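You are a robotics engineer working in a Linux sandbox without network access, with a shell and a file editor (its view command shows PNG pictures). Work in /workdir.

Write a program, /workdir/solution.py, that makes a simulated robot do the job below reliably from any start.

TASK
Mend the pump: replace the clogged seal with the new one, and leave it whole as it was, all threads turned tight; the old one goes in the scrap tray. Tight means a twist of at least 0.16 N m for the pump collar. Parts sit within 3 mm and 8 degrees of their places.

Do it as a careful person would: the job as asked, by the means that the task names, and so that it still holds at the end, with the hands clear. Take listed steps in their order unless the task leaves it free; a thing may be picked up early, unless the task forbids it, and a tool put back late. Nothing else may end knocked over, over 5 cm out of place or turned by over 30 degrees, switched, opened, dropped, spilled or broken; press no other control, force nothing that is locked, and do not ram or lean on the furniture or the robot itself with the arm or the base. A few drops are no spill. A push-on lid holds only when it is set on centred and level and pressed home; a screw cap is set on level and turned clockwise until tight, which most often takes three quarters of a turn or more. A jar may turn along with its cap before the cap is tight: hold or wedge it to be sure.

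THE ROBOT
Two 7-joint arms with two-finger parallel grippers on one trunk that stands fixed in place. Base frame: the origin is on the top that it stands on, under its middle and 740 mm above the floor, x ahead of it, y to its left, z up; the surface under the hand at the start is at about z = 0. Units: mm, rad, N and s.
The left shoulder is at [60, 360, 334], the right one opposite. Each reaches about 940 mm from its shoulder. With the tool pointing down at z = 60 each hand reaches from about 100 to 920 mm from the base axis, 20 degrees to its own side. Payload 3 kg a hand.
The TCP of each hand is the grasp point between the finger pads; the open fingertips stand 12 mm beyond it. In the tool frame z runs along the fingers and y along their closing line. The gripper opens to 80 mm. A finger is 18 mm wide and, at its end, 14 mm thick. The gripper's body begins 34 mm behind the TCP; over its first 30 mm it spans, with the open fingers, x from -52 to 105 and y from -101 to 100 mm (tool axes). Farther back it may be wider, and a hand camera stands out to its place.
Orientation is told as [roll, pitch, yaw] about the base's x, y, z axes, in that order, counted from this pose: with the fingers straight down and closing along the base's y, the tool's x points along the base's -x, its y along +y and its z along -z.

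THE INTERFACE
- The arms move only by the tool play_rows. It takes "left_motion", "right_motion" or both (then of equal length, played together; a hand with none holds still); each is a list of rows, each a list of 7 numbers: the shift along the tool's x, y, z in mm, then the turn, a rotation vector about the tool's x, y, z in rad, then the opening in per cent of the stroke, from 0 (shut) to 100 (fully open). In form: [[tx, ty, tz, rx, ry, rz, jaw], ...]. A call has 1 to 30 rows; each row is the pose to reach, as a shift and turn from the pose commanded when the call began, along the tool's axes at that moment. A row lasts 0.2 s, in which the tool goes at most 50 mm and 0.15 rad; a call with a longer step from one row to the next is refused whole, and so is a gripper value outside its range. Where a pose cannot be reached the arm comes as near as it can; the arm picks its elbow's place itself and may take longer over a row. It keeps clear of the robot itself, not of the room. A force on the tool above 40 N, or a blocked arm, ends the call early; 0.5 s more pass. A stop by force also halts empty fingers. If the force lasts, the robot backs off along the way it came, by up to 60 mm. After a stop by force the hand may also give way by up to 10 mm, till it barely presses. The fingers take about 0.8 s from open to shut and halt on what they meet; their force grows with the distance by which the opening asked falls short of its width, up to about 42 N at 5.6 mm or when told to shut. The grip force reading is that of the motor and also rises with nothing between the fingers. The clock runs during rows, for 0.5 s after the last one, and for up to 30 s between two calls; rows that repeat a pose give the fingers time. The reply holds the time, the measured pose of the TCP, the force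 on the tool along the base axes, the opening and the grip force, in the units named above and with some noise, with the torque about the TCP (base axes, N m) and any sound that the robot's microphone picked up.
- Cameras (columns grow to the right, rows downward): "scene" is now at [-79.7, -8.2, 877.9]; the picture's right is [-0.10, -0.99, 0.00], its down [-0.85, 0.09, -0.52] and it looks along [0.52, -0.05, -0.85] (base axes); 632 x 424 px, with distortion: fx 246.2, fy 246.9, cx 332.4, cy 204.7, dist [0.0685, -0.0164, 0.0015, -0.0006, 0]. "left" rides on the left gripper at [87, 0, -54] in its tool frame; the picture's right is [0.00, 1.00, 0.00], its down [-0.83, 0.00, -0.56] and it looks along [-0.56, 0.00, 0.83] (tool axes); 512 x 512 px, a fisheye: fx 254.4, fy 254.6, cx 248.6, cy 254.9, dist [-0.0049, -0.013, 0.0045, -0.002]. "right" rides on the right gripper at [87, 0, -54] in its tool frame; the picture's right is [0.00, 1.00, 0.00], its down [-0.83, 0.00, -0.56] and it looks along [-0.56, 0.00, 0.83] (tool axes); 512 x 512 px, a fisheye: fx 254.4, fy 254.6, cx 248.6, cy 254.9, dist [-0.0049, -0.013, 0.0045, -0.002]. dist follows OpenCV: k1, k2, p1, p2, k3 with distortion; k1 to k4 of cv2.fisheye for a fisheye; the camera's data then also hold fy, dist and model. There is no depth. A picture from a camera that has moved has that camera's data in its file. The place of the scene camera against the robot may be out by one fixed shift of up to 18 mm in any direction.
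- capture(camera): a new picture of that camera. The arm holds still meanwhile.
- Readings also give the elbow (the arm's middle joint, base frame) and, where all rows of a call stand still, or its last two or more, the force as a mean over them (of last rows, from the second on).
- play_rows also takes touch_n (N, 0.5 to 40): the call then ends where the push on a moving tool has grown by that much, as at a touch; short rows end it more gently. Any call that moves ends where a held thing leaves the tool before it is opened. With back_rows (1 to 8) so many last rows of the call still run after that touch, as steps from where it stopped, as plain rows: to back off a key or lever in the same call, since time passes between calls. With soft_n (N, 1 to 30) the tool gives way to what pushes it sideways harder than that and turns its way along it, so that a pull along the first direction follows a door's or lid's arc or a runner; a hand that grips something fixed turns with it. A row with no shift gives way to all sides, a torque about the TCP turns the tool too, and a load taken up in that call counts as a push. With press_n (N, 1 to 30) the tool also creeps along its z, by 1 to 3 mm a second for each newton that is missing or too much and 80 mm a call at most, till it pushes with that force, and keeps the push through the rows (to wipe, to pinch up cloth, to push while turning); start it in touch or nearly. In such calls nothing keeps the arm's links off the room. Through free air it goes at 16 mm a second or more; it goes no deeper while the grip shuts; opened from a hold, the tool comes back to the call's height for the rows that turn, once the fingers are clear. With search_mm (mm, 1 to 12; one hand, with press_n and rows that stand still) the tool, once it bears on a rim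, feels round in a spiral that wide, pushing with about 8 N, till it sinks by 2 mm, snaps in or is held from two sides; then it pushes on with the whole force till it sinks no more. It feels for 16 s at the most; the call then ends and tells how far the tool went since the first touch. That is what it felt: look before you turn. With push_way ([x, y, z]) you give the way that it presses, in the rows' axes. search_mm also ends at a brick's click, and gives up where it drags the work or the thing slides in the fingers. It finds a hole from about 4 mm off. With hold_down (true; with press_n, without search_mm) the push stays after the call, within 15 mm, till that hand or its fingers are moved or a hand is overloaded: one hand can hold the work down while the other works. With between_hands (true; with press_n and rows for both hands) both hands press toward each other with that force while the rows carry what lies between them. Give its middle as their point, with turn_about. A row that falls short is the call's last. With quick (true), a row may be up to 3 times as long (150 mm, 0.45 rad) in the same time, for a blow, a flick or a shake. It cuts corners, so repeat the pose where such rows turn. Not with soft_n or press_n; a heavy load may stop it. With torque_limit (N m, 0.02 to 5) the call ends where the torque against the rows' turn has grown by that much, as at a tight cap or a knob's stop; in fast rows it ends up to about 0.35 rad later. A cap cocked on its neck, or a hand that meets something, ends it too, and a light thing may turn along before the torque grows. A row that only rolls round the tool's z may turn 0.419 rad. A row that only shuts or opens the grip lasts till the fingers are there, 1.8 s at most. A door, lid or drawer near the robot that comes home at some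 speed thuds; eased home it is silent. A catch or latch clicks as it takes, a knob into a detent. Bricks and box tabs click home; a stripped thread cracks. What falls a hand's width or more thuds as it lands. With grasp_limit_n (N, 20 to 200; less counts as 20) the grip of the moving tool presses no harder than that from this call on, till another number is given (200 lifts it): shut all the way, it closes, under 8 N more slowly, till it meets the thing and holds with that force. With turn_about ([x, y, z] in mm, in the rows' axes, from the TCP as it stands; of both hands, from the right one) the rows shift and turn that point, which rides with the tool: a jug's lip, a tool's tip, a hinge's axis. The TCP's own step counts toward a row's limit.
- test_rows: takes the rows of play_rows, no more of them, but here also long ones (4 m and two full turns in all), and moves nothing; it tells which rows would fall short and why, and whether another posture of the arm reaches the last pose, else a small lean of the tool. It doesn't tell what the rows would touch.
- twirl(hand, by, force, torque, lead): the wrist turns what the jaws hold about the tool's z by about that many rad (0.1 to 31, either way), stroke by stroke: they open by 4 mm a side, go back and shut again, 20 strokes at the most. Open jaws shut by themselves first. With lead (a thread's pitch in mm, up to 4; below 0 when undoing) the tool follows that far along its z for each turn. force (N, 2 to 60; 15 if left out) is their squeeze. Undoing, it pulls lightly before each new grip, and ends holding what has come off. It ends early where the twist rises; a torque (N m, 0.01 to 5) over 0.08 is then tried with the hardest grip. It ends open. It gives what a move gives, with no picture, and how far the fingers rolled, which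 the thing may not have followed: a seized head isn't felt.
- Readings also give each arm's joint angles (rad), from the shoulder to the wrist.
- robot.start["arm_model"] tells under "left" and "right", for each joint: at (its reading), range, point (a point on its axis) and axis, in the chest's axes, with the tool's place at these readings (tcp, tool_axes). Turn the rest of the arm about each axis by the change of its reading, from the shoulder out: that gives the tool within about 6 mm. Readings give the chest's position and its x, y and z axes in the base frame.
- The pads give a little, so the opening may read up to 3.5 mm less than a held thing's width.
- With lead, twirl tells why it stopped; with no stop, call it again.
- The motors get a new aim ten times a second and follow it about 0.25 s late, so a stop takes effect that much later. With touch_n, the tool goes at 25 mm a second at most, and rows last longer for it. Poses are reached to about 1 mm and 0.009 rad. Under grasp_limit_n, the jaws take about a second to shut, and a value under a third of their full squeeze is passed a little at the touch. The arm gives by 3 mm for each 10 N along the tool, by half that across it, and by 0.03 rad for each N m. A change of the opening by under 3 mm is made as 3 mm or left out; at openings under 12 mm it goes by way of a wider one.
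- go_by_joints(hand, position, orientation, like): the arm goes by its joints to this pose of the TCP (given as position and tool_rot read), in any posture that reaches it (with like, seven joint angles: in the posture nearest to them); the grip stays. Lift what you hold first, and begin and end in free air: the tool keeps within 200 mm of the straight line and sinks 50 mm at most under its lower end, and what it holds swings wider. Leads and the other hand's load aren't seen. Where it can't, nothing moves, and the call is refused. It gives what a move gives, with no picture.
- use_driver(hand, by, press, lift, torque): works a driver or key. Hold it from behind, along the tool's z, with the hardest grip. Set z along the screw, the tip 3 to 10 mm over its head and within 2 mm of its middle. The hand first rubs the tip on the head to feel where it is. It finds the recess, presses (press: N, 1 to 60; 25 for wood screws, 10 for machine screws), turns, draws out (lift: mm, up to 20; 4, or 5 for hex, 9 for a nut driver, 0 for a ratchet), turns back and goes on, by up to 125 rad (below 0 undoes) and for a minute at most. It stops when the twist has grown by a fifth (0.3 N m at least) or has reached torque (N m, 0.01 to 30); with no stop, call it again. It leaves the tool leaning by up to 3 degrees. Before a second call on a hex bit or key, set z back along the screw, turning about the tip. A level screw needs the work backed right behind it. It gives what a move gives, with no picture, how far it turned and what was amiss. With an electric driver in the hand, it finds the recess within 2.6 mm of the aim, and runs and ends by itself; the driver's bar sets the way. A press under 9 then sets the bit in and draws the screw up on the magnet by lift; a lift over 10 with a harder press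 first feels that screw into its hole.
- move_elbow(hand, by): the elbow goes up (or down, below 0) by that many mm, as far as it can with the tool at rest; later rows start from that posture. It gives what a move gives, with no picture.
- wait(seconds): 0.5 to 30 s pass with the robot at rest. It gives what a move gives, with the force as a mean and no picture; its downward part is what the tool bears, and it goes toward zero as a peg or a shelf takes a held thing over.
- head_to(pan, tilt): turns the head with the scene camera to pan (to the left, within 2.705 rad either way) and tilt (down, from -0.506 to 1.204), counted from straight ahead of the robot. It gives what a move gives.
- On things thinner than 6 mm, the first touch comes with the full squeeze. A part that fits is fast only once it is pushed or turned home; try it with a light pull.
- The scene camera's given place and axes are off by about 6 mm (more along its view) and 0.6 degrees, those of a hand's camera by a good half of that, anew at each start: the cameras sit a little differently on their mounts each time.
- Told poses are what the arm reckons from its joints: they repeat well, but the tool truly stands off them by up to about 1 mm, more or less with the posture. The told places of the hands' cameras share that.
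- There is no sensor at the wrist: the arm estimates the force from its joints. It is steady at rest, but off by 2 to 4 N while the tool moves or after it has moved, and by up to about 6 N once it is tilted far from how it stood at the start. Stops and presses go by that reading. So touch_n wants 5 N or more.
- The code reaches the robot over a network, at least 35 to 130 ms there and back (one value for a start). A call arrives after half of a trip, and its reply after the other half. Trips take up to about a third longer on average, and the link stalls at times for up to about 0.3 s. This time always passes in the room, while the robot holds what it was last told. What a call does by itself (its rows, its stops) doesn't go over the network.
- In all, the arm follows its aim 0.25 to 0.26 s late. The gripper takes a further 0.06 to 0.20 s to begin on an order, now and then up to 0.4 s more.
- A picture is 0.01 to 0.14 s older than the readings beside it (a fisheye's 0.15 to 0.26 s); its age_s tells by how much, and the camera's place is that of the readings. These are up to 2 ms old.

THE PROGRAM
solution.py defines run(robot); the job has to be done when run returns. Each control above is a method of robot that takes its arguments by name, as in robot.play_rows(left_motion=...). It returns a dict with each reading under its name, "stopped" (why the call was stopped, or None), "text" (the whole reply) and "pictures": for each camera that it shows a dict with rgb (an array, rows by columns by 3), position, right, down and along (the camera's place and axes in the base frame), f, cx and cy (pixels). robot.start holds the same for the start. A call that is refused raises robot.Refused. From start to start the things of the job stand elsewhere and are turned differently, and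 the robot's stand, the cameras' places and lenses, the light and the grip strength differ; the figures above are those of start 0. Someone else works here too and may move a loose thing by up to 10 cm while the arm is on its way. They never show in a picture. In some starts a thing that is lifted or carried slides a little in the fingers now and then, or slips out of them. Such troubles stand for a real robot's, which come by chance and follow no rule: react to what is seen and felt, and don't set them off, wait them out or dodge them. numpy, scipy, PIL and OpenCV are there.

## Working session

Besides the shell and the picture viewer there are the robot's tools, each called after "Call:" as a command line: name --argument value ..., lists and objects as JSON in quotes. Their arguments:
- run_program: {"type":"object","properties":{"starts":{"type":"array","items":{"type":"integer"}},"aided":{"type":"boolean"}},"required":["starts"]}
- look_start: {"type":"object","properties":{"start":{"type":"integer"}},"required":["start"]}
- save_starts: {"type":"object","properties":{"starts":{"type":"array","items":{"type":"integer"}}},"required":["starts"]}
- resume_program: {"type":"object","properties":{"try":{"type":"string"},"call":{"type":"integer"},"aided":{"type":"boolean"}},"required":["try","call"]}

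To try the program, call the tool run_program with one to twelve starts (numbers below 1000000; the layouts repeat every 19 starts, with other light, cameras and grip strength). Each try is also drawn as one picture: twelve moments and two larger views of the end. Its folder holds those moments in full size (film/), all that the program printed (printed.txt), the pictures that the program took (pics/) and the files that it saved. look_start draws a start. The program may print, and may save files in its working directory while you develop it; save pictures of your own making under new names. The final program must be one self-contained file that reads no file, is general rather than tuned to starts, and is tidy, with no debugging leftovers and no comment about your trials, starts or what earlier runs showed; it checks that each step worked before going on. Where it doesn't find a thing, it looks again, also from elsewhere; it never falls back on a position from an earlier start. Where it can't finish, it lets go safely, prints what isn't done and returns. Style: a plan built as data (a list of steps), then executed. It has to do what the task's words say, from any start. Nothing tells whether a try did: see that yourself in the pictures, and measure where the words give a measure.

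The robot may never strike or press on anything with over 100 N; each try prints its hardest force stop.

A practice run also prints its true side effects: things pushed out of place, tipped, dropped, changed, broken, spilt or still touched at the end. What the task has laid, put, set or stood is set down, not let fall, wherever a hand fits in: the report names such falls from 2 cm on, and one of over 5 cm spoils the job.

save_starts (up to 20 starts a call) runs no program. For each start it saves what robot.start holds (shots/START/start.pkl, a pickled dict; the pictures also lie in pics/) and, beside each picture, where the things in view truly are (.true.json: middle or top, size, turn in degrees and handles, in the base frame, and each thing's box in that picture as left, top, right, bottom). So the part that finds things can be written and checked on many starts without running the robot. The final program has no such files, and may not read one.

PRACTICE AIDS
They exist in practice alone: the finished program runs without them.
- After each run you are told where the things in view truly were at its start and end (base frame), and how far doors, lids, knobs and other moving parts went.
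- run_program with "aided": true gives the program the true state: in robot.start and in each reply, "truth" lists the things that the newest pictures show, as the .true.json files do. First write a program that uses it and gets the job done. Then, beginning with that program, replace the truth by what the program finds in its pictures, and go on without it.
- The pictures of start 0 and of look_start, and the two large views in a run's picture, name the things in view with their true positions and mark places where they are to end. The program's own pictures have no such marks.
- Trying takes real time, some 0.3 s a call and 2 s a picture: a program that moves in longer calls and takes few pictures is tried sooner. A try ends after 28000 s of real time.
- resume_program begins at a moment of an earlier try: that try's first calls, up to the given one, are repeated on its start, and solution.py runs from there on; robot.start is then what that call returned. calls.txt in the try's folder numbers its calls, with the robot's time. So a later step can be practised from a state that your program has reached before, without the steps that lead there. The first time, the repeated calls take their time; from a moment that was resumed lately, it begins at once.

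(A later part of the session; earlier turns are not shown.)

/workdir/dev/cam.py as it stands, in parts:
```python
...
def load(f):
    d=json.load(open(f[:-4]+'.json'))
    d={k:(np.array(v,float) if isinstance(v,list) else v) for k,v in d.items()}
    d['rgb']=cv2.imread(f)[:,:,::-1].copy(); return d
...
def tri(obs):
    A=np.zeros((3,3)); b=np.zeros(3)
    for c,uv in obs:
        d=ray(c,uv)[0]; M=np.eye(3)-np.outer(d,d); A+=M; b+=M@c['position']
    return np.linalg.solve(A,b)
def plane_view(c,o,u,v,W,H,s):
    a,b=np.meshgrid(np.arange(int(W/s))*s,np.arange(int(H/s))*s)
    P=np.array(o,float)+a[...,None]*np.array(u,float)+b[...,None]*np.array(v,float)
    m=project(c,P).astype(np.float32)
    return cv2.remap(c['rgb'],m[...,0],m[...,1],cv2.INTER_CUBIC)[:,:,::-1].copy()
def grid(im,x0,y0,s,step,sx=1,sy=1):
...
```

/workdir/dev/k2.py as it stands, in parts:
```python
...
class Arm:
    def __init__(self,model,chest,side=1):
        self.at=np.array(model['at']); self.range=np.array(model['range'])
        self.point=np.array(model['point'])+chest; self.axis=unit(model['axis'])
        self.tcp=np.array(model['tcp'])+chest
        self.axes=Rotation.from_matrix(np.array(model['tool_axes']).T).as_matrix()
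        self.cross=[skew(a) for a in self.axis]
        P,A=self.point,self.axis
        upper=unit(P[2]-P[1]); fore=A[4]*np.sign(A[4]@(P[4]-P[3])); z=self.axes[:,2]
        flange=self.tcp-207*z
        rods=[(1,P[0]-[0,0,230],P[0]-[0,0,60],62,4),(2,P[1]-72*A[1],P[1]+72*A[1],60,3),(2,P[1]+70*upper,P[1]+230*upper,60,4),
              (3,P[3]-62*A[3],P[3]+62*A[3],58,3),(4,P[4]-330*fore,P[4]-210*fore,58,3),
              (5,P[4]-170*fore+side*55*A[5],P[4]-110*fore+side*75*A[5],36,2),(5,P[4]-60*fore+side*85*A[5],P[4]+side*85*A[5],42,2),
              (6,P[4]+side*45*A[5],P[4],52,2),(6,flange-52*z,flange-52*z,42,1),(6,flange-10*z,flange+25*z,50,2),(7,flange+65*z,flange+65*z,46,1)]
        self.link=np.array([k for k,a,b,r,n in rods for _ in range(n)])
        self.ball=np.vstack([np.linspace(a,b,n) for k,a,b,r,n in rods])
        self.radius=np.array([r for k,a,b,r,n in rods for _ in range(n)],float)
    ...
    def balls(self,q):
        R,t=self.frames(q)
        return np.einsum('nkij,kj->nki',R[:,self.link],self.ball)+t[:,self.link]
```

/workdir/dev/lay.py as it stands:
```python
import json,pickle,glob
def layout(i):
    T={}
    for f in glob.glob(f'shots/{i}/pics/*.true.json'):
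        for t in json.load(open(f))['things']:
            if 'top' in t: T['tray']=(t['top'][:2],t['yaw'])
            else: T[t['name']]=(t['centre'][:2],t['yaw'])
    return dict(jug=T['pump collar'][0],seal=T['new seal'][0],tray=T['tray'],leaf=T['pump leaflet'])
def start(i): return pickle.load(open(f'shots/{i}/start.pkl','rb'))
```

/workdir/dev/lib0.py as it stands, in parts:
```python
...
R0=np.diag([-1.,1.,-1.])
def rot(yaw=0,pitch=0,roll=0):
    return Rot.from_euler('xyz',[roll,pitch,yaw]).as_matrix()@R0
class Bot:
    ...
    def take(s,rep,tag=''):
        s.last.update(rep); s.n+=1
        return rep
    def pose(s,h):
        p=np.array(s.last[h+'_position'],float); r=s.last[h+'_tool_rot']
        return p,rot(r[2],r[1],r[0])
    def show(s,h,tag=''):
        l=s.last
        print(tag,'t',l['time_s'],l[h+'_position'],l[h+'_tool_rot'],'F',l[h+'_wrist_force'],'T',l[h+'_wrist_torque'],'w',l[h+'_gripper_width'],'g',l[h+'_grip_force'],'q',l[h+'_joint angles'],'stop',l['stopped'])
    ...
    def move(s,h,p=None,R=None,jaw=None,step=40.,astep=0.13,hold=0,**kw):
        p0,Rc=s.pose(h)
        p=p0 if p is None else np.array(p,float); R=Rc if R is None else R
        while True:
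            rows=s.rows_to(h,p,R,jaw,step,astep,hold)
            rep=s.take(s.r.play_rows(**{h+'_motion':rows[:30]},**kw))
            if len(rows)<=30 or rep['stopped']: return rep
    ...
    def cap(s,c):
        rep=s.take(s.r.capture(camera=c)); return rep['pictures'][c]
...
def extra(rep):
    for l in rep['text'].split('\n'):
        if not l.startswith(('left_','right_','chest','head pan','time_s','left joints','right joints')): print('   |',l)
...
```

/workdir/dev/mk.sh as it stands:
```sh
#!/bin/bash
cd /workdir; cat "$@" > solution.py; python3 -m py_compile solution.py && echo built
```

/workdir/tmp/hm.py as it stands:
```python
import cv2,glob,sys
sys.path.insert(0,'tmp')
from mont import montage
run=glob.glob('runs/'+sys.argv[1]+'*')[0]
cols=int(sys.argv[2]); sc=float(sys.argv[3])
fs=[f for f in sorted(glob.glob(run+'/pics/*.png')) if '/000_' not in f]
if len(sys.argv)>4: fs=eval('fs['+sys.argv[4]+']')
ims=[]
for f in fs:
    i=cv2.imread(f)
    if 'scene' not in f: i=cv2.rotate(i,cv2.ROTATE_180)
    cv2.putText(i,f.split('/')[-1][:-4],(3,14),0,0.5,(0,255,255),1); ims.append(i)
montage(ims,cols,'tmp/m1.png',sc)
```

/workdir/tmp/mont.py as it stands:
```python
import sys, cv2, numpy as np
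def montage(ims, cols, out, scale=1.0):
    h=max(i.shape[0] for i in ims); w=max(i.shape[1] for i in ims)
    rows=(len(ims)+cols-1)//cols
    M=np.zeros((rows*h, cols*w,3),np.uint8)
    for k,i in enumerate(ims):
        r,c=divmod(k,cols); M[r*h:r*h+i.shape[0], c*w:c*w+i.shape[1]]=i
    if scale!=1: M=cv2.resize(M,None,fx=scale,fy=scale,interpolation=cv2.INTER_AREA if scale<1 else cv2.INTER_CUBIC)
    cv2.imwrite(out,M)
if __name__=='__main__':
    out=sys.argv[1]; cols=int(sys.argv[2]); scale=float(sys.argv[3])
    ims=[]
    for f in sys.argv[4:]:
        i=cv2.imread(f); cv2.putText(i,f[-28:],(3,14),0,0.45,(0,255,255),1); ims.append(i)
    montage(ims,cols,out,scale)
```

View /workdir/tmp/m1.png

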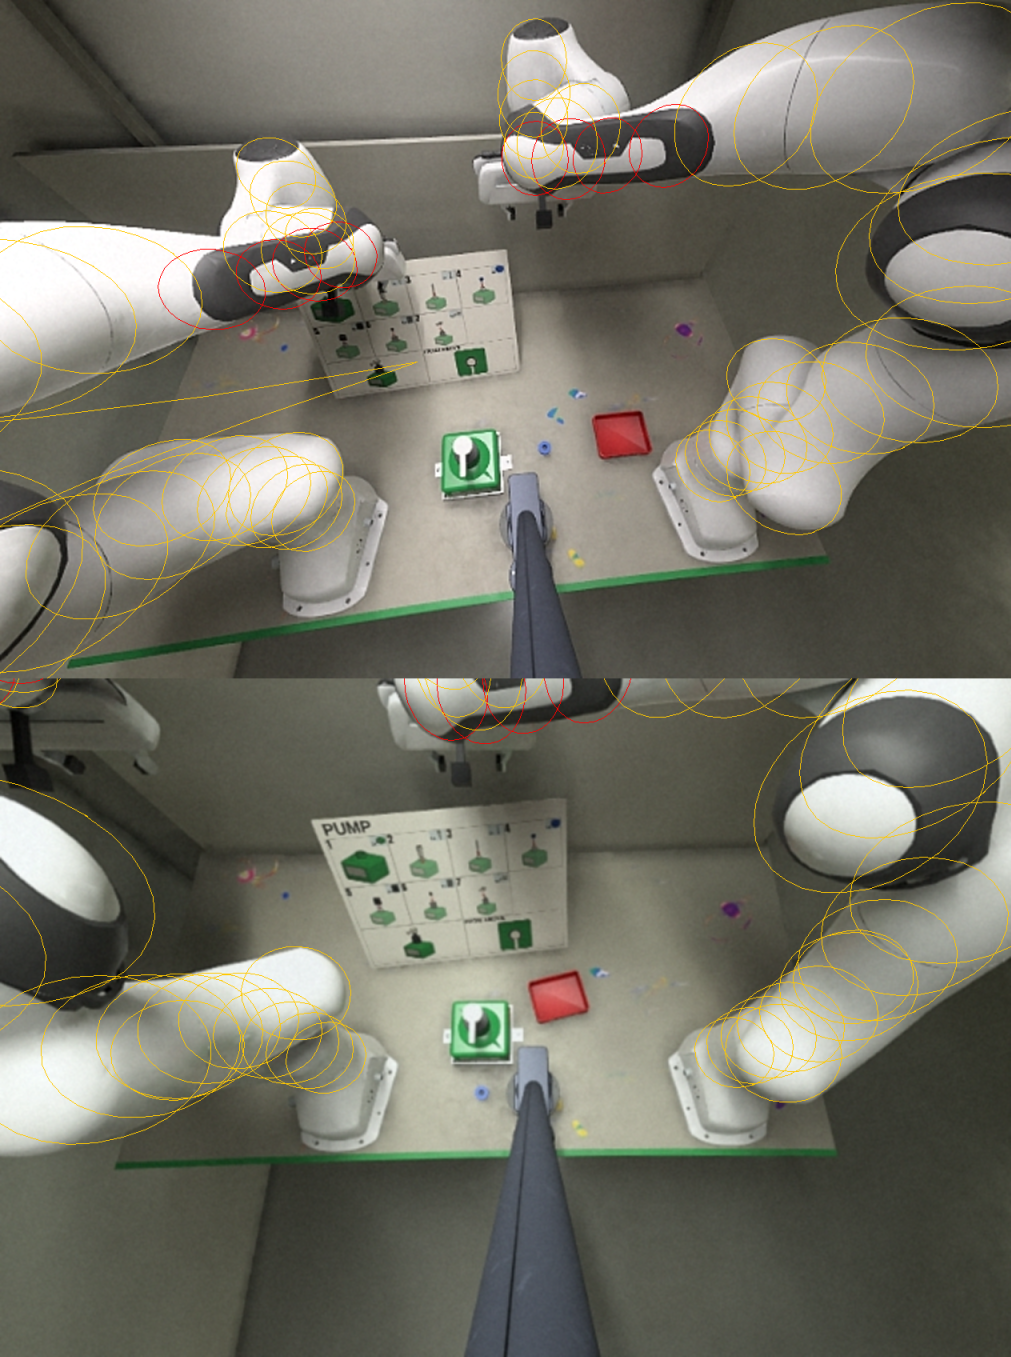

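```bash
cd /workdir; cat > dev/e12.py <<'EOF'
def rpy(R):
    return [float(x) for x in Rot.from_matrix(R@R0).as_euler('xyz')]
def run(robot):
    b=Bot(robot)
    for h in ('left','right'):
        p,R=b.pose(h); b.move(h,[p[0],p[1],400])
    def gj(h,p,R,like=None):
        try:
            kw={} if like is None else dict(like=like)
            rep=b.take(robot.go_by_joints(hand=h,position=[float(x) for x in p],orientation=rpy(R),**kw)); b.show(h,'gj'); extra(rep)
        except robot.Refused as e: print('refused',e)
        b.take(robot.wait(seconds=0.5)); b.cap(h)
    b.move('right',[350,-400,400])
    h='left'
    b.move(h,[300,150,380])
    gj(h,[220,20,330],rot(0))
    gj(h,[200,-60,200],rot(-0.3))
    gj(h,[170,-70,110],rot(-0.5))
    b.move(h,[170,-70,300])
    b.move(h,[330,200,380])
    b.move(h,[350,450,400])
    h='right'
    b.move(h,[300,-150,380])
    gj(h,[160,120,320],rot(0))
    gj(h,[90,170,300],rot(0.5))
    gj(h,[60,170,220],rot(0.9))
EOF
dev/mk.sh dev/lib0.py dev/e12.py
```

```text
built
```

Call:
run_program --starts '[9]' --aided true

```text
start 9: the program ran to its end; ended at 32 s after 26 calls; force stops 0; side effects: none; picture: runs/015_start9/film.png
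truly, at the start (base frame, mm): new seal middle [5.0, 99.0, 8.0], turned -95.0 degrees; pump collar middle [120.0, 100.0, 100.0], turned -90.0 degrees; pump head middle [102.0, 100.0, 154.0], turned -90.0 degrees; scrap tray top [197.0, -54.0, 4.0], turned -76.0 degrees; pump leaflet middle [388.0, 140.0, 133.0], turned -84.0 degrees; scrap tray middle [197.0, -54.0, 13.0], turned -76.0 degrees
truly, at the end (base frame, mm): new seal middle [5.0, 99.0, 8.0], turned -95.0 degrees; pump collar middle [120.0, 100.0, 100.0], turned -90.0 degrees; pump head middle [102.0, 100.0, 154.0], turned -90.0 degrees; scrap tray top [197.0, -54.0, 4.0], turned -76.0 degrees; green paint jug middle [120.0, 100.0, 46.0], turned -90.0 degrees; pump leaflet middle [388.0, 140.0, 133.0], turned -84.0 degrees; scrap tray middle [197.0, -54.0, 13.0], turned -76.0 degrees
gj t 10.5 [220.0, 19.8, 330.3] [0.005, -0.002, 0.005] F [1.6, 0.3, 1.2] T [0.06, 0.36, 0.09] w 80.1 g 0.1 q [0.031, -0.937, 0.932, 2.541, 0.721, 1.354, 0.522] stop None
gj t 13.9 [199.7, -60.2, 199.8] [0.003, 0.001, -0.298] F [1.1, 0.5, 2.5] T [-0.22, 0.03, 0.25] w 80.1 g 0.1 q [0.791, -0.105, 0.464, 2.564, 0.077, 0.677, 0.895] stop None
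gj t 16.3 [170.3, -70.6, 109.6] [0.003, 0.002, -0.503] F [0.3, -1.7, 1.8] T [0.23, 0.02, 0.12] w 80.1 g 0.1 q [0.991, 0.15, 0.311, 2.581, -0.115, 0.422, 0.901] stop None
gj t 27.9 [159.9, 119.3, 320.0] [-0.005, -0.003, -0.004] F [0.1, -0.4, -1.7] T [0.07, 0.05, 0.22] w 80.1 g 0.1 q [0.846, -0.178, 0.503, 2.279, 0.094, 1.025, 1.297] stop None
refused it found no way there; nothing moved
refused it found no way there; nothing moved
```

```bash
cd /workdir; python3 tmp/hm.py 015 3 1.0
```

```text
(no output)
```

View /workdir/tmp/m1.png

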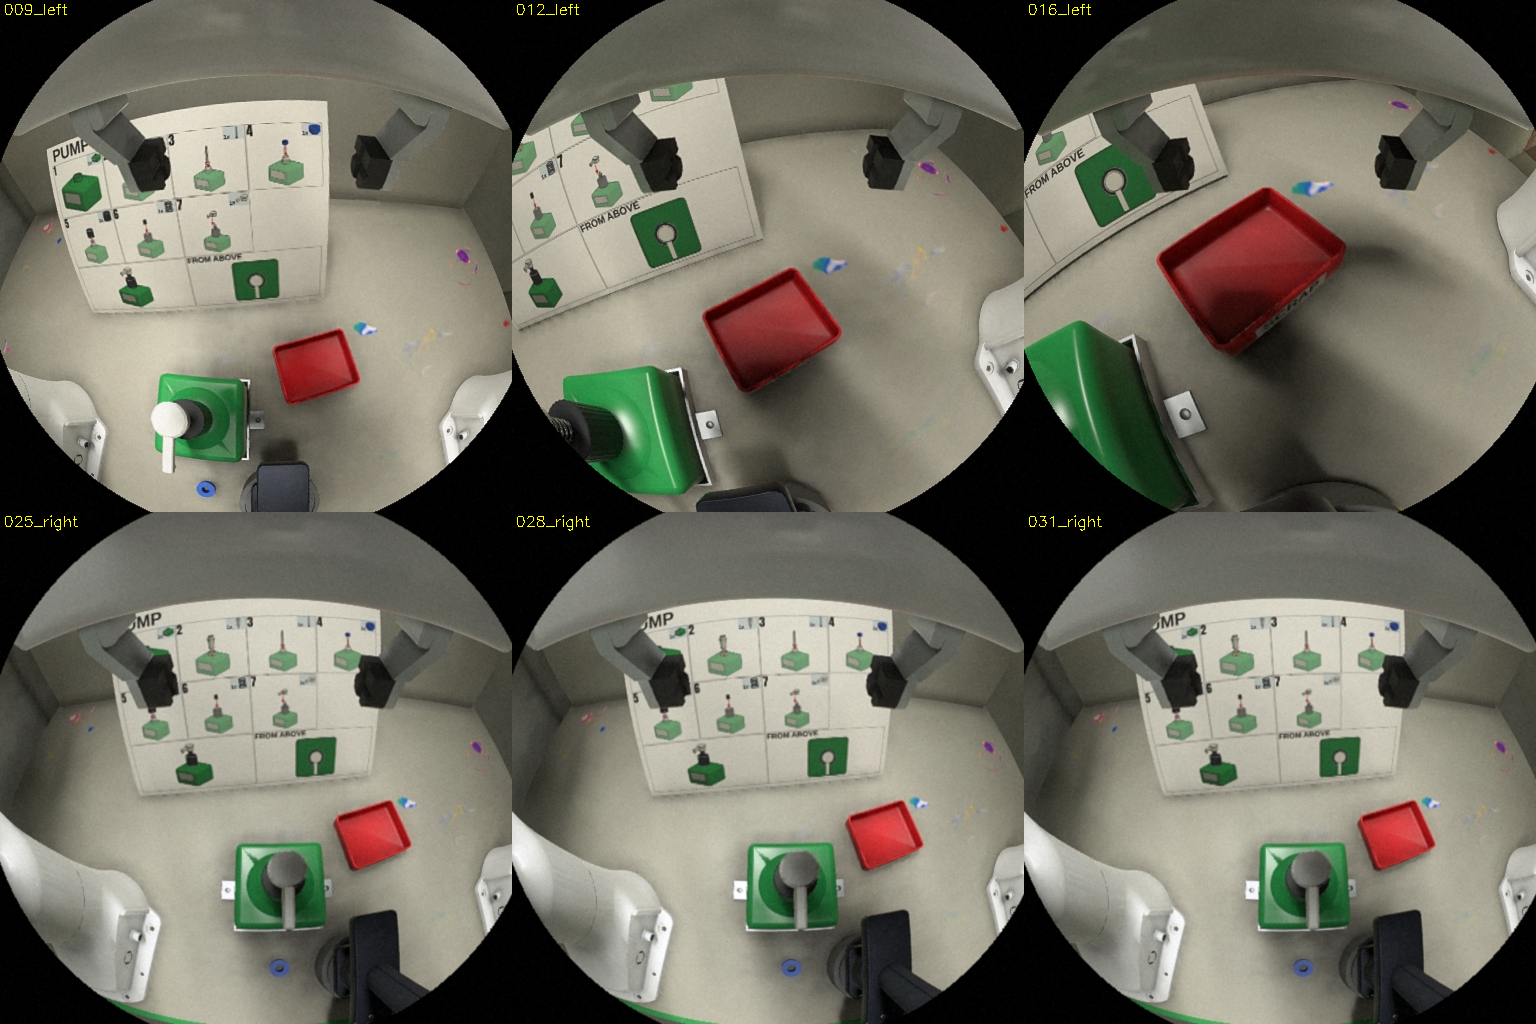

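```bash
cd /workdir; cat > tmp/t1.py <<'EOF'
import sys,cv2,numpy as np
sys.path[:0]=['dev','tmp']
import cam; from mont import montage
np.set_printoptions(suppress=True,precision=1)
P='runs/015_start9/pics/'
a=cam.load(P+'009_left.png'); b=cam.load(P+'025_right.png'); c=cam.load(P+'012_left.png'); s=cam.load(P+'000_scene.png')
f=lambda x,y:(511-x,511-y)
print(cam.tri([(a,f(258,463)),(b,f(351,403))]),cam.tri([(a,f(309,463)),(b,f(397,398))]))
ims=[]
for cc,z in ((a,100),(b,100),(s,100),(a,0),(b,0),(s,0)):
    v=cam.plane_view(cc,[200,200,z],[0,-1,0],[-1,0,0],300,350,0.7); cam.grid(v,200,200,0.7,50,-1,-1); ims.append(v)
montage(ims,3,'tmp/m1.png',1.0)
EOF
python3 tmp/t1.py
```

```text
[ 70.6  25.2 100.6] [ 67.9 -27.7 105.7]
```

View /workdir/tmp/m1.png

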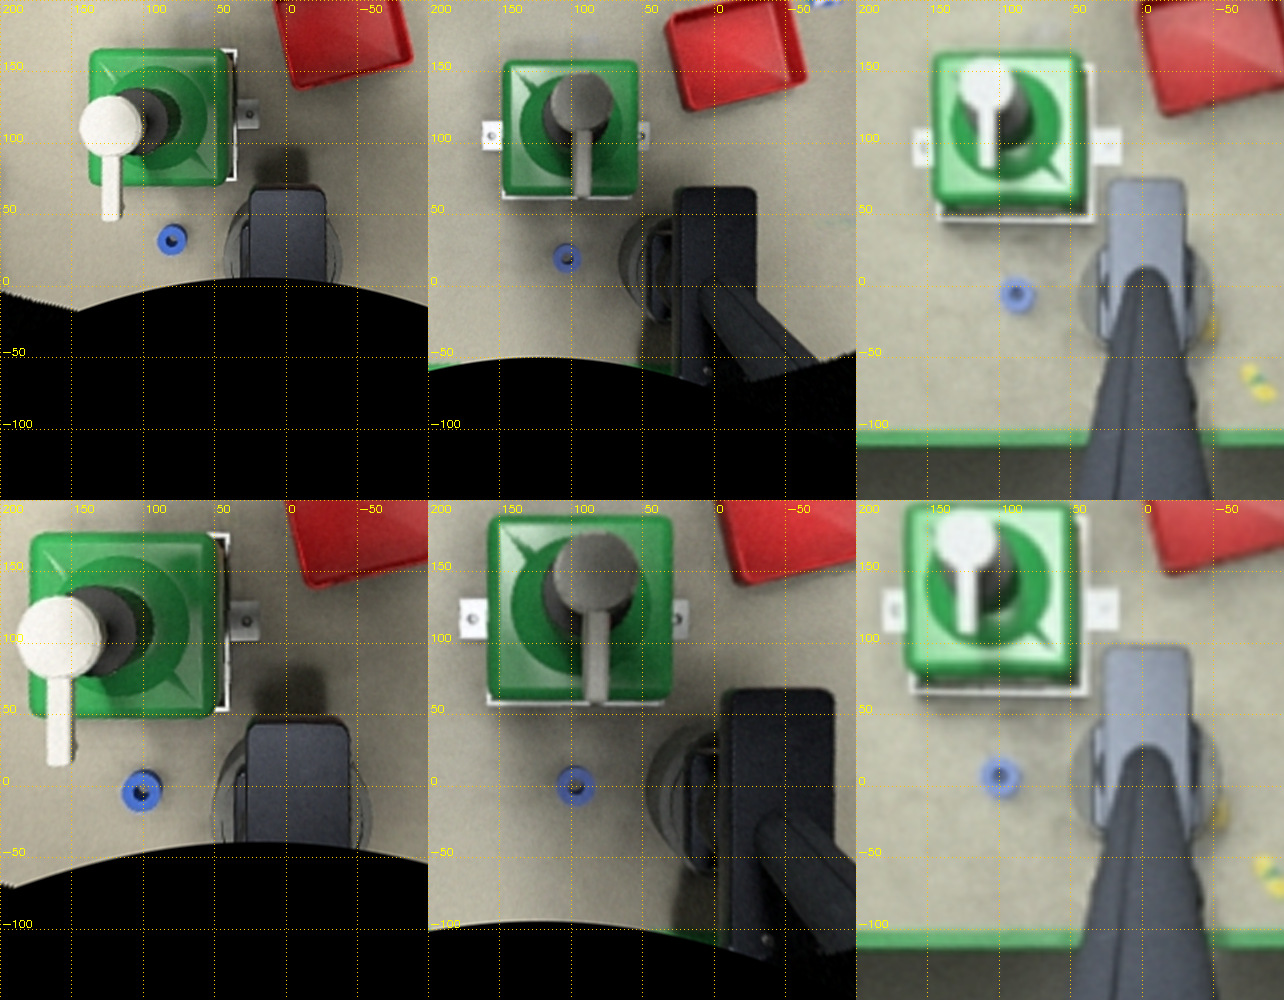

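```bash
cd /workdir; mkdir -p src; cat > src/a_head.py <<'EOF'
"""Mend the pump: take it apart, scrap the clogged seal, fit the new one and rebuild it.

Lengths are in mm, angles in rad and forces in N; places are in the robot's base frame.
"""
import itertools
import math
from dataclasses import dataclass, field, replace

import cv2
import numpy as np
from scipy import ndimage, optimize
from scipy.spatial.transform import Rotation

HANDS = ("left", "right")
UP = np.array([0.0, 0.0, 1.0])
DEG = math.pi / 180


class Trouble(Exception):
    """A step did not work; the text says how."""


# ------------------------------------------------------------------ geometry

def unit(v):
    v = np.asarray(v, float)
    return v / np.linalg.norm(v, axis=-1, keepdims=True)


def wrap(angle):
    return (angle + math.pi) % math.tau - math.pi


def turned(vector):
    return Rotation.from_rotvec(vector).as_matrix()


def about_z(angle):
    return turned(np.multiply.outer(angle, UP))


def facing(yaw, pitch=0.0, roll=0.0):
    """Tool axes with the camera toward yaw; pitch lowers the camera, roll slants the closing line."""
    angles = np.stack(np.broadcast_arrays(pitch, roll, yaw), -1)
    return Rotation.from_euler("yxz", angles).as_matrix() * [1, -1, -1]


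def combinations(*values):
    return np.array(list(itertools.product(*values)), float).T


def box_distance(points, middle, half, yaw=0.0, rounding=0.0):
    out = np.abs((points - middle) @ about_z(yaw)) - half + rounding
    return np.linalg.norm(np.maximum(out, 0), axis=-1) + np.minimum(out.max(-1), 0) - rounding


def rod_distance(points, start, end, radius):
    way = np.subtract(end, start)
    share = np.clip((points - start) @ way / (way @ way), 0, 1)
    return np.linalg.norm(points - start - share[..., None] * way, axis=-1) - radius


def column_distance(points, place, radius, top):
    side = np.hypot(points[..., 0] - place[0], points[..., 1] - place[1]) - radius
    above = points[..., 2] - top
    return np.hypot(np.maximum(side, 0), np.maximum(above, 0)) + np.minimum(np.maximum(side, above), 0)


def gaps(balls, others):
    """Least gap between each set of balls (x, y, z, radius) and each of the other sets."""
    flat = others.reshape(-1, 4).astype(np.float32)
    least = []
    for chunk in np.array_split(balls.astype(np.float32), 1 + len(balls) * len(others) // 400):
        own = chunk.reshape(-1, 4)
        square = (own[:, :3] ** 2).sum(1)[:, None] + (flat[:, :3] ** 2).sum(1) - 2 * own[:, :3] @ flat[:, :3].T
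        gap = np.sqrt(np.maximum(square, 0)) - own[:, 3:] - flat[:, 3]
        least.append(gap.reshape(len(chunk), balls.shape[1], len(others), others.shape[1]).min((1, 3)))
    return np.concatenate(least)


EOF
cat > src/b_arm.py <<'EOF'
# ------------------------------------------------------------------ the arms

GRIPPER = np.array(
    [(x, y, z, 20) for x in (-11, 11) for y in np.linspace(-83, 83, 7) for z in (-53, -86)]
    + [(-37, y, z, 16) for y in (-6, 6) for z in (-57, -70)]
    + [(48, 0, -76, 12), (68, 0, -72, 13), (88, 0, -62, 20), (97, 0, -67, 20)]
    + [(0, y, -137, 33) for y in (-62, 62)], float)
FINGER = np.array([(0, 7, 3, 9), (0, 11, -10, 11), (0, 16, -24, 12)], float)
JOINT_SPARE = np.array([0.15, 0.15, 0.15, 0.07, 0.15, 0.12, 0.15])


def gripper_balls(opening):
    """The gripper as balls in the tool's axes; the fingers come last."""
    finger = FINGER + [0, opening / 2, 0, 0]
    return np.vstack([GRIPPER, finger, finger * [1, -1, 1, 1]])


def posed(balls, position, axes):
    """Balls given in the tool's axes, for each of the tool's poses."""
    middles = balls[:, :3] @ axes.swapaxes(-1, -2) + position[:, None]
    return np.concatenate([middles, np.broadcast_to(balls[:, 3:], middles.shape[:2] + (1,))], -1)


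class Arm:
    """Kinematics and outline of one arm; the methods take a batch of postures."""

    def __init__(self, model, chest):
        self.at, self.range = np.array(model["at"]), np.array(model["range"])
        self.point, self.axis = np.array(model["point"]) + chest, unit(model["axis"])
        self.tcp = np.array(model["tcp"]) + chest
        self.axes = Rotation.from_matrix(np.array(model["tool_axes"]).T).as_matrix()
        self.crosses = [np.cross(np.eye(3), axis) for axis in self.axis]
        self.shoulder, upper, elbow, wrist = self.point[1:5]
        self.side = np.sign(self.shoulder[1])
        upper = unit(upper - self.shoulder)
        fore = self.axis[4] * np.sign(self.axis[4] @ (wrist - elbow))
        inward, tool = -self.side * self.axis[5], self.axes[:, 2]
        rods = [
            (1, self.shoulder, -230 * UP, -60 * UP, 62, 4),
            (2, self.shoulder, -72 * self.axis[1], 72 * self.axis[1], 60, 3),
            (2, self.shoulder, 70 * upper, 230 * upper, 60, 4),
            (3, elbow, -62 * self.axis[3], 62 * self.axis[3], 58, 3),
            (4, wrist, -330 * fore, -210 * fore, 58, 3),
            (5, wrist, 55 * inward - 170 * fore, 75 * inward - 110 * fore, 36, 2),
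            (5, wrist, 85 * inward - 60 * fore, 85 * inward, 42, 2),
            (6, wrist, 45 * inward, 0 * inward, 52, 2),
            (6, self.tcp, -259 * tool, -259 * tool, 42, 1),
            (6, self.tcp, -217 * tool, -140 * tool, 48, 3)]
        self.link = np.array([rod[0] for rod in rods for _ in range(rod[-1])])
        self.middle = np.vstack([at + np.linspace(a, b, n) for _, at, a, b, _, n in rods])
        self.radius = np.array([radius for *_, radius, n in rods for _ in range(n)], float)

    def frames(self, q):
        axes, origins = np.empty((len(q), 8, 3, 3)), np.zeros((len(q), 8, 3))
        axes[:, 0] = np.eye(3)
        for i, cross in enumerate(self.crosses):
            angle = (q[:, i] - self.at[i])[:, None, None]
            axes[:, i + 1] = axes[:, i] @ (np.eye(3) + np.sin(angle) * cross + (1 - np.cos(angle)) * (cross @ cross))
            origins[:, i + 1] = origins[:, i] + (axes[:, i] - axes[:, i + 1]) @ self.point[i]
        return axes, origins

    def tool(self, q):
        axes, origins = self.frames(q)
        return axes[:, 7] @ self.tcp + origins[:, 7], axes[:, 7] @ self.axes

    def balls(self, q, hand):
        """The outline of the arm, followed by the given balls that ride on its tool."""
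        axes, origins = self.frames(q)
        middles = np.einsum("nkij,kj->nki", axes[:, self.link], self.middle) + origins[:, self.link]
        arm = np.concatenate([middles, np.broadcast_to(self.radius[:, None], middles.shape[:2] + (1,))], -1)
        return np.concatenate([arm, posed(hand, axes[:, 7] @ self.tcp + origins[:, 7], axes[:, 7] @ self.axes)], 1)

    def spare(self, q):
        """How far the joints stay from the limits that are kept to."""
        return (np.minimum(q - self.range[:, 0], self.range[:, 1] - q) - JOINT_SPARE).min(-1)

    def solve(self, position, axes, q, rounds=8, keep=None):
        """Move the postures q to the poses by the least joint motion; tell which got there.

        With keep, the joints stay that much inside the limits that are kept to.
        """
        q, error = np.array(q, float), np.full(len(q), np.inf)
        position, axes = np.broadcast_to(position, (len(q), 3)), np.broadcast_to(axes, (len(q), 3, 3))
        inside = JOINT_SPARE + (-np.inf if keep is None else keep)
        low, high = self.range[:, 0] + inside, self.range[:, 1] - inside
        busy = np.arange(len(q))
        for _ in range(rounds):
            links, origins = self.frames(q[busy])
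            tcp = links[:, 7] @ self.tcp + origins[:, 7]
            twist = Rotation.from_matrix(axes[busy] @ (links[:, 7] @ self.axes).swapaxes(1, 2)).as_rotvec()
            miss = np.hstack([(position[busy] - tcp) / 300, twist])
            error[busy] = np.abs(miss).max(1)
            ways = np.einsum("nkij,kj->nki", links[:, :7], self.axis)
            points = np.einsum("nkij,kj->nki", links[:, :7], self.point) + origins[:, :7]
            jacobian = np.concatenate([np.cross(ways, tcp[:, None] - points) / 300, ways], 2)
            for _ in range(1 if keep is None else 2):
                square = jacobian.swapaxes(1, 2) @ jacobian + 3e-4 * np.eye(6)
                step = (jacobian @ np.linalg.solve(square, miss[..., None]))[..., 0]
                jacobian[((q[busy] <= low) & (step < 0)) | ((q[busy] >= high) & (step > 0))] = 0
            step *= 0.45 / np.maximum(np.abs(step).max(1, keepdims=True), 0.45)
            q[busy] = np.clip(q[busy] + step, low, high)
            busy = busy[error[busy] > 1e-3]
            if not len(busy):
                break
        return q, error < 2e-3

    def postures(self, position, axes, random):
        """One posture for each pose, sought from a random elbow and wrist."""
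        n = len(axes)
        wrist = position - 207 * axes[:, :, 2] - self.shoulder
        heading = -self.side * np.arctan2(wrist[:, 1], wrist[:, 0])
        swing = random.normal(0, 0.6, n)
        q = np.column_stack([heading + swing, random.normal(-0.1, 0.3, n), -swing, np.full(n, 2.5),
                             random.normal(0, 0.7, n), np.full(n, 0.9), np.zeros(n)])
        left = self.tool(q)[1].swapaxes(1, 2) @ axes
        spin = np.arctan2(left[:, 1, 0] - left[:, 0, 1], left[:, 0, 0] + left[:, 1, 1])
        centre = self.range[6].mean()
        q[:, 6] = centre + wrap(spin * (self.axis[6] @ self.axes[:, 2]) - centre + random.normal(0, 0.3, n))
        return self.solve(position, axes, q, rounds=30, keep=0.06)

    def follow(self, q, shift, spin=0.0, steps=4):
        """The postures along a straight shift and a turn about the vertical, and where they are sound."""
        position, axes = self.tool(q)
        path, sound = [q], [np.ones(len(q), bool)]
        for share in np.linspace(0, 1, steps + 1)[1:]:
            q, there = self.solve(position + share * shift, about_z(share * spin) @ axes, q)
            sound.append(sound[-1] & there & (self.spare(q) > 0) & (np.abs(q - path[-1]).max(1) < 0.8))
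            path.append(q)
        return np.stack(path, 1), np.stack(sound, 1)


EOF
cat > tmp/t2.py <<'EOF'
import sys,pickle,time
exec(open('src/a_head.py').read()+open('src/b_arm.py').read())
np.set_printoptions(suppress=True,precision=2,linewidth=160)
s=pickle.load(open('shots/2/start.pkl','rb'))
A={h:Arm(s['arm_model'][h],np.array(s['chest position'])) for h in HANDS}
qL=np.array([[0.524,-0.593,0.557,2.958,0.782,0.995,0.709]])
BL=A['left'].balls(qL,gripper_balls(34))
print(A['left'].tool(qL))
def d(q,w=50):
    B=A['right'].balls(np.array([q]),gripper_balls(w))[0]
    D=np.linalg.norm(B[:,None,:3]-BL[0][None,:,:3],axis=2)-B[:,None,3]-BL[0][None,:,3]
    i,j=np.unravel_index(D.argmin(),D.shape); return round(D.min(),1),i,j,gaps(B[None],BL)
q0=[1.632,0.002,-0.515,2.759,1.923,0.574,-2.618]
print(d(q0),d([2.709,0.934,-1.372,2.728,2.243,1.286,-2.211]),d([2.833,1.456,-1.299,2.763,2.529,1.621,-1.918]))
P,ok=A['right'].follow(np.array([q0]),np.array([181.5-201.5,68.5-12.2,93.5-123]),steps=5)
for q in P[0]: print(q,d(q))
print(A['right'].link)
r=np.random.default_rng(0)
t=time.time(); yaw,pitch=combinations(np.arange(0,360,10)*DEG,np.array([0,-15,-30,-45,15]*10)*DEG)
for h in HANDS:
    q,ok=A[h].postures(np.array([170,100,120.]),facing(yaw,pitch),r); print(h,len(q),ok.mean(),time.time()-t)
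EOF
python3 tmp/t2.py
```

```text
(array([[170.03,  99.48, 189.07]]), array([[[-0.91, -0.26, -0.33],
        [-0.24,  0.97, -0.09],
        [ 0.34, -0.  , -0.94]]]))
(np.float64(13.8), np.int64(56), np.int64(27), array([[13.8]], dtype=float32)) (np.float64(-2.4), np.int64(20), np.int64(63), array([[-2.41]], dtype=float32)) (np.float64(9.5), np.int64(26), np.int64(27), array([[9.45]], dtype=float32))
[ 1.63  0.   -0.52  2.76  1.92  0.57 -2.62] (np.float64(13.8), np.int64(56), np.int64(27), array([[13.8]], dtype=float32))
[ 1.65  0.05 -0.5   2.73  1.96  0.59 -2.63] (np.float64(7.8), np.int64(20), np.int64(63), array([[7.79]], dtype=float32))
[ 1.66  0.09 -0.49  2.7   2.    0.6  -2.63] (np.float64(-5.4), np.int64(20), np.int64(63), array([[-5.39]], dtype=float32))
[ 1.67  0.13 -0.47  2.67  2.04  0.61 -2.64] (np.float64(-18.5), np.int64(20), np.int64(63), array([[-18.52]], dtype=float32))
[ 1.68  0.17 -0.46  2.64  2.07  0.61 -2.64] (np.float64(-31.5), np.int64(20), np.int64(63), array([[-31.53]], dtype=float32))
[ 1.69  0.21 -0.45  2.61  2.09  0.62 -2.64] (np.float64(-44.2), np.int64(20), np.int64(63), array([[-44.24]], dtype=float32))
[1 1 1 1 2 2 2 2 2 2 2 3 3 3 4 4 4 5 5 5 5 6 6 6 6 6 6]
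left 1800 0.4688888888888889 0.1797327995300293
right 1800 0.9322222222222222 0.24601054191589355
```

```bash
cd /workdir; cat > src/c_room.py <<'EOF'
# ------------------------------------------------------------------ the things

@dataclass(frozen=True)
class Part:
    """A round part of the pump; its heights count from its underside."""
    rings: tuple         # (radius, from, to) of each cylinder that it is made of
    grip: float          # height of the TCP in a grasp
    seat: float          # height of its underside over the table when it is in the pump
    squeeze: float
    spout: float = 0.0   # how far a spout stands out from the axis

    @property
    def radius(self):
        return max(ring[0] for ring in self.rings)

    @property
    def height(self):
        return self.rings[-1][2]

    @property
    def opening(self):
        return 2 * self.radius + 16


SEAL = Part(((8.5, 0, 6), (13, 6, 16)), grip=20.0, seat=101, squeeze=20)
PARTS = {
    "head": Part(((14, 0, 14), (17, 14, 22)), grip=18.5, seat=143, squeeze=200, spout=52),
    "spring": Part(((9, 0, 22),), grip=16.0, seat=120, squeeze=20),
    "collar": Part(((21.5, 0, 40),), grip=39.5, seat=80, squeeze=200),
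    "old seal": SEAL,
    "new seal": SEAL,
}
JUG_HALF = np.array([55, 55, 36.0])
TRAY_HALF, TRAY_FLOOR = np.array([55, 45, 12.5]), 4.0
LEAFLET_WIDTH, LEAFLET_DEPTH, LEAFLET_HEIGHT = 420.0, 193.0, 265.0
PLUNGER_TOP, PLUNGER_PLAY = 152.0, 28.0
THREAD_PITCH, THREAD_LENGTH = 3.0, 9.0


@dataclass
class Thing:
    place: np.ndarray    # the middle of its underside
    yaw: float = 0.0


@dataclass
class Room:
    """What stands where, and how much room that leaves."""
    things: dict = field(default_factory=dict)

    def distances(self, name, points):
        """Distance of the points from one thing, less the berth that it is given."""
        place, yaw = self.things[name].place, self.things[name].yaw
        if name == "jug":
            body = box_distance(points, place + JUG_HALF * UP, JUG_HALF, yaw, 10)
            frame = box_distance(points, place, (64, 64, 18), yaw)
            tabs = box_distance(points, place, (14, 84, 6), yaw)
            return np.min([body, frame, tabs, column_distance(points, place, 30, 78)], 0) - 4
        if name == "plunger":
            return np.minimum(column_distance(points, place, 22, 120), column_distance(points, place, 5, PLUNGER_TOP))
        if name == "tray":
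            return box_distance(points, place + TRAY_HALF * UP, TRAY_HALF, yaw) - 6
        if name == "leaflet":
            x, y, z = np.moveaxis((points - place) @ about_z(yaw), -1, 0)
            face = (z * LEAFLET_DEPTH - (x + LEAFLET_DEPTH / 2) * LEAFLET_HEIGHT) / math.hypot(LEAFLET_DEPTH, LEAFLET_HEIGHT)
            out = np.stack([face, np.abs(y) - LEAFLET_WIDTH / 2, z - LEAFLET_HEIGHT, x - LEAFLET_DEPTH / 2], -1)
            out = np.concatenate([out[..., :1], np.linalg.norm(np.maximum(out[..., 1:], 0), axis=-1, keepdims=True)], -1)
            beyond = np.maximum(-LEAFLET_DEPTH / 2 - x, 0)
            return np.max([out[..., 0], np.hypot(out[..., 1], beyond)], 0) - 16
        if name == "unseen":
            return points[..., 2] - place[2]
        part = PARTS[name]
        top = place + part.height * UP
        distance = column_distance(points, place, part.radius, top[2])
        if part.spout:
            tip = top + about_z(yaw) @ [part.spout - 5, 0, -5]
            distance = np.minimum(distance, rod_distance(points, top - 5 * UP, tip, 7))
        return distance - 4

    @staticmethod
    def robot_distance(points):
        """Distance from the camera post and the feet of the arms."""
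        side = np.abs(points * [0, 1, 0]) + points * [1, 0, 1]
        return np.min([box_distance(side, (0, 0, 92), (70, 28, 13)), box_distance(side, (0, 0, 40), (42, 37, 48)),
                       column_distance(side, (0, 0), 51, 40), rod_distance(side, (-10, 0, 100), (-120, 0, 850), 21),
                       box_distance(side, (20, 360, 0), (115, 95, 22), rounding=15),
                       box_distance(side, (20, 360, 0), (110, 78, 110), rounding=45)], 0) - 10

    def slack(self, balls, touch=(), loose=0):
        """Room to spare round each set of balls; the last `loose` balls may meet the things in touch."""
        points, radii = balls[..., :3], balls[..., 3]
        spare = {name: self.distances(name, points) for name in self.things}
        spare["table"] = points[..., 2] - 2
        least = self.robot_distance(points)
        for name, distance in spare.items():
            if name in touch:
                distance[:, distance.shape[1] - loose:] = np.inf
            least = np.minimum(least, distance)
        return (least - radii).min(1)


EOF
cat > tmp/off.py <<'EOF'
import sys,pickle,time
sys.path[:0]=['dev','tmp']
import lay
def room_of(i):
    L=lay.layout(i); r=Room(); z=lambda p:np.array([p[0],p[1],0.])
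    r.things=dict(jug=Thing(z(L['jug'])),plunger=Thing(z(L['jug'])),tray=Thing(z(L['tray'][0]),L['tray'][1]*DEG),leaflet=Thing(z(L['leaf'][0]),L['leaf'][1]*DEG+math.pi/2))
    r.things['new seal']=Thing(z(L['seal']))
    r.things['head']=Thing(z(L['jug'])+143*UP,math.pi); r.things['spring']=Thing(z(L['jug'])+120*UP)
    return r
np.set_printoptions(suppress=True,precision=2,linewidth=170)
EOF
cat > tmp/t3.py <<'EOF'
exec(''.join(open(f).read() for f in ('src/a_head.py','src/b_arm.py','src/c_room.py','tmp/off.py')))
rng=np.random.default_rng(0)
def slack(a,room,q,hand,touch,loose=6):
    B=a.balls(q,hand); n=int((a.link<=2).sum())
    s=room.slack(B[:,n:],touch,loose)
    own=B[:,:7]; rest=B[:,int((a.link<=4).sum()):]
    D=np.linalg.norm(own[:,:,None,:3]-rest[:,None,:,:3],axis=3)-own[:,:,None,3]-rest[:,None,:,3]
    return np.minimum(s,D.min((1,2))-8)
def stations(a,room,P,R,hand,touch,shifts,n=3000):
    ok=room.slack(posed(hand,P,R),touch,6)>0; idx=np.flatnonzero(ok)
    if not len(idx): return None
    idx=rng.choice(idx,n); q,ok=a.postures(P[idx],R[idx],rng); idx,q=idx[ok],q[ok]
    s=slack(a,room,q,hand,touch); idx,q,s=idx[s>0],q[s>0],s[s>0]
    if not len(idx): return None
    paths=[q[:,None]]
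    for sh in shifts:
        sh=sh(R[idx]) if callable(sh) else sh
        p,sound=a.follow(paths[-1][:,-1],sh,steps=2); paths.append(p[:,1:]); s=np.where(sound[:,-1],s,-1)
    path=np.concatenate(paths,1); T=path.shape[1]
    s=np.minimum(s,slack(a,room,path.reshape(-1,7),hand,touch).reshape(-1,T).min(1))
    k=s>0
    return idx[k],path[k],s[k]
for i in map(int,sys.argv[1:]):
    s=lay.start(i); A={h:Arm(s['arm_model'][h],np.array(s['chest position'])) for h in HANDS}; room=room_of(i); J=room.things['jug'].place
    print('layout',i,J)
    for ph,hh in (HANDS,HANDS[::-1]):
        t0=time.time()
        yaw,pitch=combinations(np.arange(0,360,7.5)*DEG,np.array([20,10,0,-10,-20,-30,-40,-50])*DEG)
        k=np.abs(np.cos(yaw))>math.cos(50*DEG); yaw,pitch=yaw[k],pitch[k]
        R=facing(yaw,pitch); P=np.tile(J+161.5*UP,(len(R),1))
        pu=stations(A[ph],room,P,R,gripper_balls(50),('head','plunger','spring'),[28*UP,45*UP],1500)
        if pu is None or not len(pu[0]): print('  puller',ph,'none'); continue
        r2=Room(dict(room.things)); r2.things['head']=Thing(J+171*UP,math.pi)
        az,rad,y2,p2,ro=combinations(np.arange(0,360,15)*DEG,[40],np.arange(0,360,15)*DEG,np.array([-60,-45,-30,0,30,45])*DEG,np.array([-45,-30,0,30,45])*DEG)
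        R2=facing(y2,p2,ro); P2=J+np.c_[rad*np.cos(az),rad*np.sin(az),0*az+72]-R2[:,:,2]*3+11*UP
        ho=stations(A[hh],r2,P2,R2,gripper_balls(0),('jug',),[15*UP,lambda R:-60*R[:,:,2]],4000)
        if ho is None or not len(ho[0]): print('  holder',hh,'none'); continue
        ci=np.maximum(0,15-pu[2])+np.abs(pitch[pu[0]])/DEG*0.3+np.maximum(0,0.1-A[ph].spare(pu[1]).min(1))*60
        cj=np.maximum(0,15-ho[2])+np.maximum(0,0.1-A[hh].spare(ho[1]).min(1))*60
        I=np.argsort(ci)[:150]; Jx=np.argsort(cj)[:300]
        B1=A[ph].balls(pu[1][I,2],gripper_balls(34)); B2=A[hh].balls(ho[1][Jx,0],gripper_balls(0))
        G=gaps(B1,B2); C=ci[I,None]+cj[Jx]+np.maximum(0,40-G)+100*(G<12)
        a,b=np.unravel_index(C.argmin(),C.shape); u,v=I[a],Jx[b]; iu,iv=pu[0][u],ho[0][v]
        print('  pull',ph,len(pu[0]),len(ho[0]),'cost %.0f gap %.0f'%(C.min(),G[a,b]),'| yaw,pitch',np.array([yaw[iu],pitch[iu]])/DEG,'sl %.0f'%pu[2][u],pu[1][u,0],'\n      hold az,yaw,pitch,roll',np.array([az[iv],y2[iv],p2[iv],ro[iv]])/DEG,'sl %.0f'%ho[2][v],ho[1][v,0],'%.1fs'%(time.time()-t0))
EOF
python3 tmp/t3.py 0 1 2 3 4 6 7 10 13 2>&1
```

```text
layout 0 [120. 100.   0.]
  pull left 310 2364 cost 15 gap 39 | yaw,pitch [225.  20.] sl 14 [ 2.44 -0.75 -1.09  2.91 -0.97  1.22 -3.29] 
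      hold az,yaw,pitch,roll [30. 30. 45. 30.] sl 9 [ 0.27  0.78  0.86  2.14  0.25  0.97 -2.96] 4.2s
  pull right 819 1699 cost 9 gap 46 | yaw,pitch [217.5  10. ] sl 19 [-0.01  0.21  1.41  2.56 -0.7   0.52  1.34] 
      hold az,yaw,pitch,roll [15. 15. 45. 45.] sl 9 [ 2.62 -1.05 -1.98  2.53 -0.44  1.29 -1.21] 4.1s
layout 1 [170.  50.   0.]
  pull left 1084 1861 cost 6 gap 41 | yaw,pitch [22.5  0. ] sl 24 [ 2.22 -0.66 -1.19  2.87 -0.93  0.8  -0.88] 
      hold az,yaw,pitch,roll [315. 135. -60. -45.] sl 9 [ 0.55  0.32  0.29  2.72  1.96  1.08 -0.78] 4.5s
  pull right 1228 1321 cost 11 gap 35 | yaw,pitch [157.5   0. ] sl 24 [ 0.84 -0.06  0.48  2.65  0.05  0.55  1.66] 
      hold az,yaw,pitch,roll [330. 165. -45. -45.] sl 8 [ 0.32  0.73  0.74  2.09 -0.19  1.55  1.39] 4.2s
layout 2 [170. 100.   0.]
  pull left 556 2138 cost 11 gap 40 | yaw,pitch [180. -10.] sl 17 [-0.04 -1.33  1.34  2.91  1.33  1.56  0.19] 
      hold az,yaw,pitch,roll [315. 135. -60. -45.] sl 9 [ 0.47  0.4   0.47  2.6   2.02  0.97 -0.77] 4.3s
  pull right 1237 1662 cost 6 gap 41 | yaw,pitch [202.5   0. ] sl 24 [ 1.44  0.07 -0.1   2.49  0.01  0.58  0.93] 
      hold az,yaw,pitch,roll [45. 45. 45. 30.] sl 9 [ 0.62  0.15  0.01  2.76  0.84  1.06 -2.24] 4.3s
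layout 3 [170. 150.   0.]
  pull left 239 999 cost 17 gap 37 | yaw,pitch [142.5 -20. ] sl 20 [-0.06 -1.07  1.26  2.91  0.99  1.47 -0.42] 
      hold az,yaw,pitch,roll [300. 300.  45.   0.] sl 9 [ 0.05  0.84  0.8   2.51 -1.04 -0.25 -0.44] 3.5s
  pull right 1266 1101 cost 8 gap 38 | yaw,pitch [315.   0.] sl 23 [ 2.36  0.35 -0.99  2.3   0.46  0.7  -1.32] 
      hold az,yaw,pitch,roll [315. 135. -60. -45.] sl 9 [ 0.32  0.69  0.73  2.25 -0.37  1.66  1.17] 4.1s
layout 4 [ 70. 150.   0.]
  pull left 68 925 cost 19 gap 48 | yaw,pitch [135. -40.] sl 15 [ 0.94 -0.32  0.36  2.89  0.42  1.24  0.18] 
      hold az,yaw,pitch,roll [150. 150.  45. -45.] sl 9 [-0.39 -0.86  2.26  2.12 -0.49  0.83 -3.06] 2.5s
  pull right 543 950 cost 9 gap 41 | yaw,pitch [330.  10.] sl 18 [ 0.27  0.42  1.2   2.4  -0.45  0.56 -0.81] 
      hold az,yaw,pitch,roll [195.  15. -60. -30.] sl 9 [ 1.28  0.39  0.92  2.77 -1.04  1.45  0.65] 3.5s
layout 6 [120. 200.   0.]
  pull left 45 854 cost 43 gap 26 | yaw,pitch [157.5 -50. ] sl 12 [-0.   -0.43  0.93  2.91  0.59  1.47 -0.03] 
      hold az,yaw,pitch,roll [240. 210.  45.  45.] sl 7 [-0.32 -1.11  2.08  2.11 -0.04  0.82  1.04] 2.6s
  pull right 1092 1189 cost 24 gap 24 | yaw,pitch [315.   0.] sl 24 [ 0.55  0.48  0.94  2.14 -0.56  0.78 -0.52] 
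      hold az,yaw,pitch,roll [210.  30. -60. -45.] sl 9 [ 1.55  0.29  0.56  2.87 -0.94  1.35  0.93] 4.0s
layout 7 [120. 100.   0.]
  pull left 306 1741 cost 14 gap 45 | yaw,pitch [157.5 -20. ] sl 20 [ 0.11 -0.95  1.23  2.88  1.08  1.41  0.01] 
      hold az,yaw,pitch,roll [165.   0. -60. -45.] sl 8 [-0.35 -1.1   2.17  2.01 -0.08  1.23 -1.79] 4.1s
  pull right 809 769 cost 11 gap 42 | yaw,pitch [217.5 -10. ] sl 23 [1.3  0.09 0.11 2.42 0.16 0.76 0.63] 
      hold az,yaw,pitch,roll [165.  15. -60. -45.] sl 7 [ 1.99  0.26  0.14  2.82 -1.13  1.27  0.82] 3.7s
layout 10 [170. -50.   0.]
  pull left 1278 2156 cost 6 gap 41 | yaw,pitch [157.5   0. ] sl 24 [ 2.59 -0.18 -1.32  2.64 -0.32  0.57  1.15] 
      hold az,yaw,pitch,roll [315. 315.  45. -30.] sl 9 [-0.04  0.28  0.75  2.69  0.75  0.92 -2.07] 4.7s
  pull right 1038 2434 cost 6 gap 44 | yaw,pitch [225.   0.] sl 19 [-0.83  0.81  1.85  2.85 -1.06  0.92  1.17] 
      hold az,yaw,pitch,roll [45. 45. 45. 45.] sl 9 [ 0.91  0.43 -0.03  2.33  0.92  1.27 -1.85] 4.7s
layout 13 [170. 150.   0.]
  pull left 279 1209 cost 17 gap 38 | yaw,pitch [165. -20.] sl 16 [-0.23 -1.52  1.36  2.91  1.26  1.91 -0.28] 
      hold az,yaw,pitch,roll [300. 120. -60. -45.] sl 9 [ 0.51  0.44  0.57  2.57  2.48  0.91 -0.93] 3.6s
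  pull right 1294 1226 cost 12 gap 36 | yaw,pitch [337.5   0. ] sl 24 [ 0.55  0.27  0.8   2.31 -0.32  0.66 -1.16] 
      hold az,yaw,pitch,roll [195.  30. -60. -45.] sl 8 [ 2.46  0.28 -0.48  2.86 -0.96  1.12  0.75] 3.8s
```

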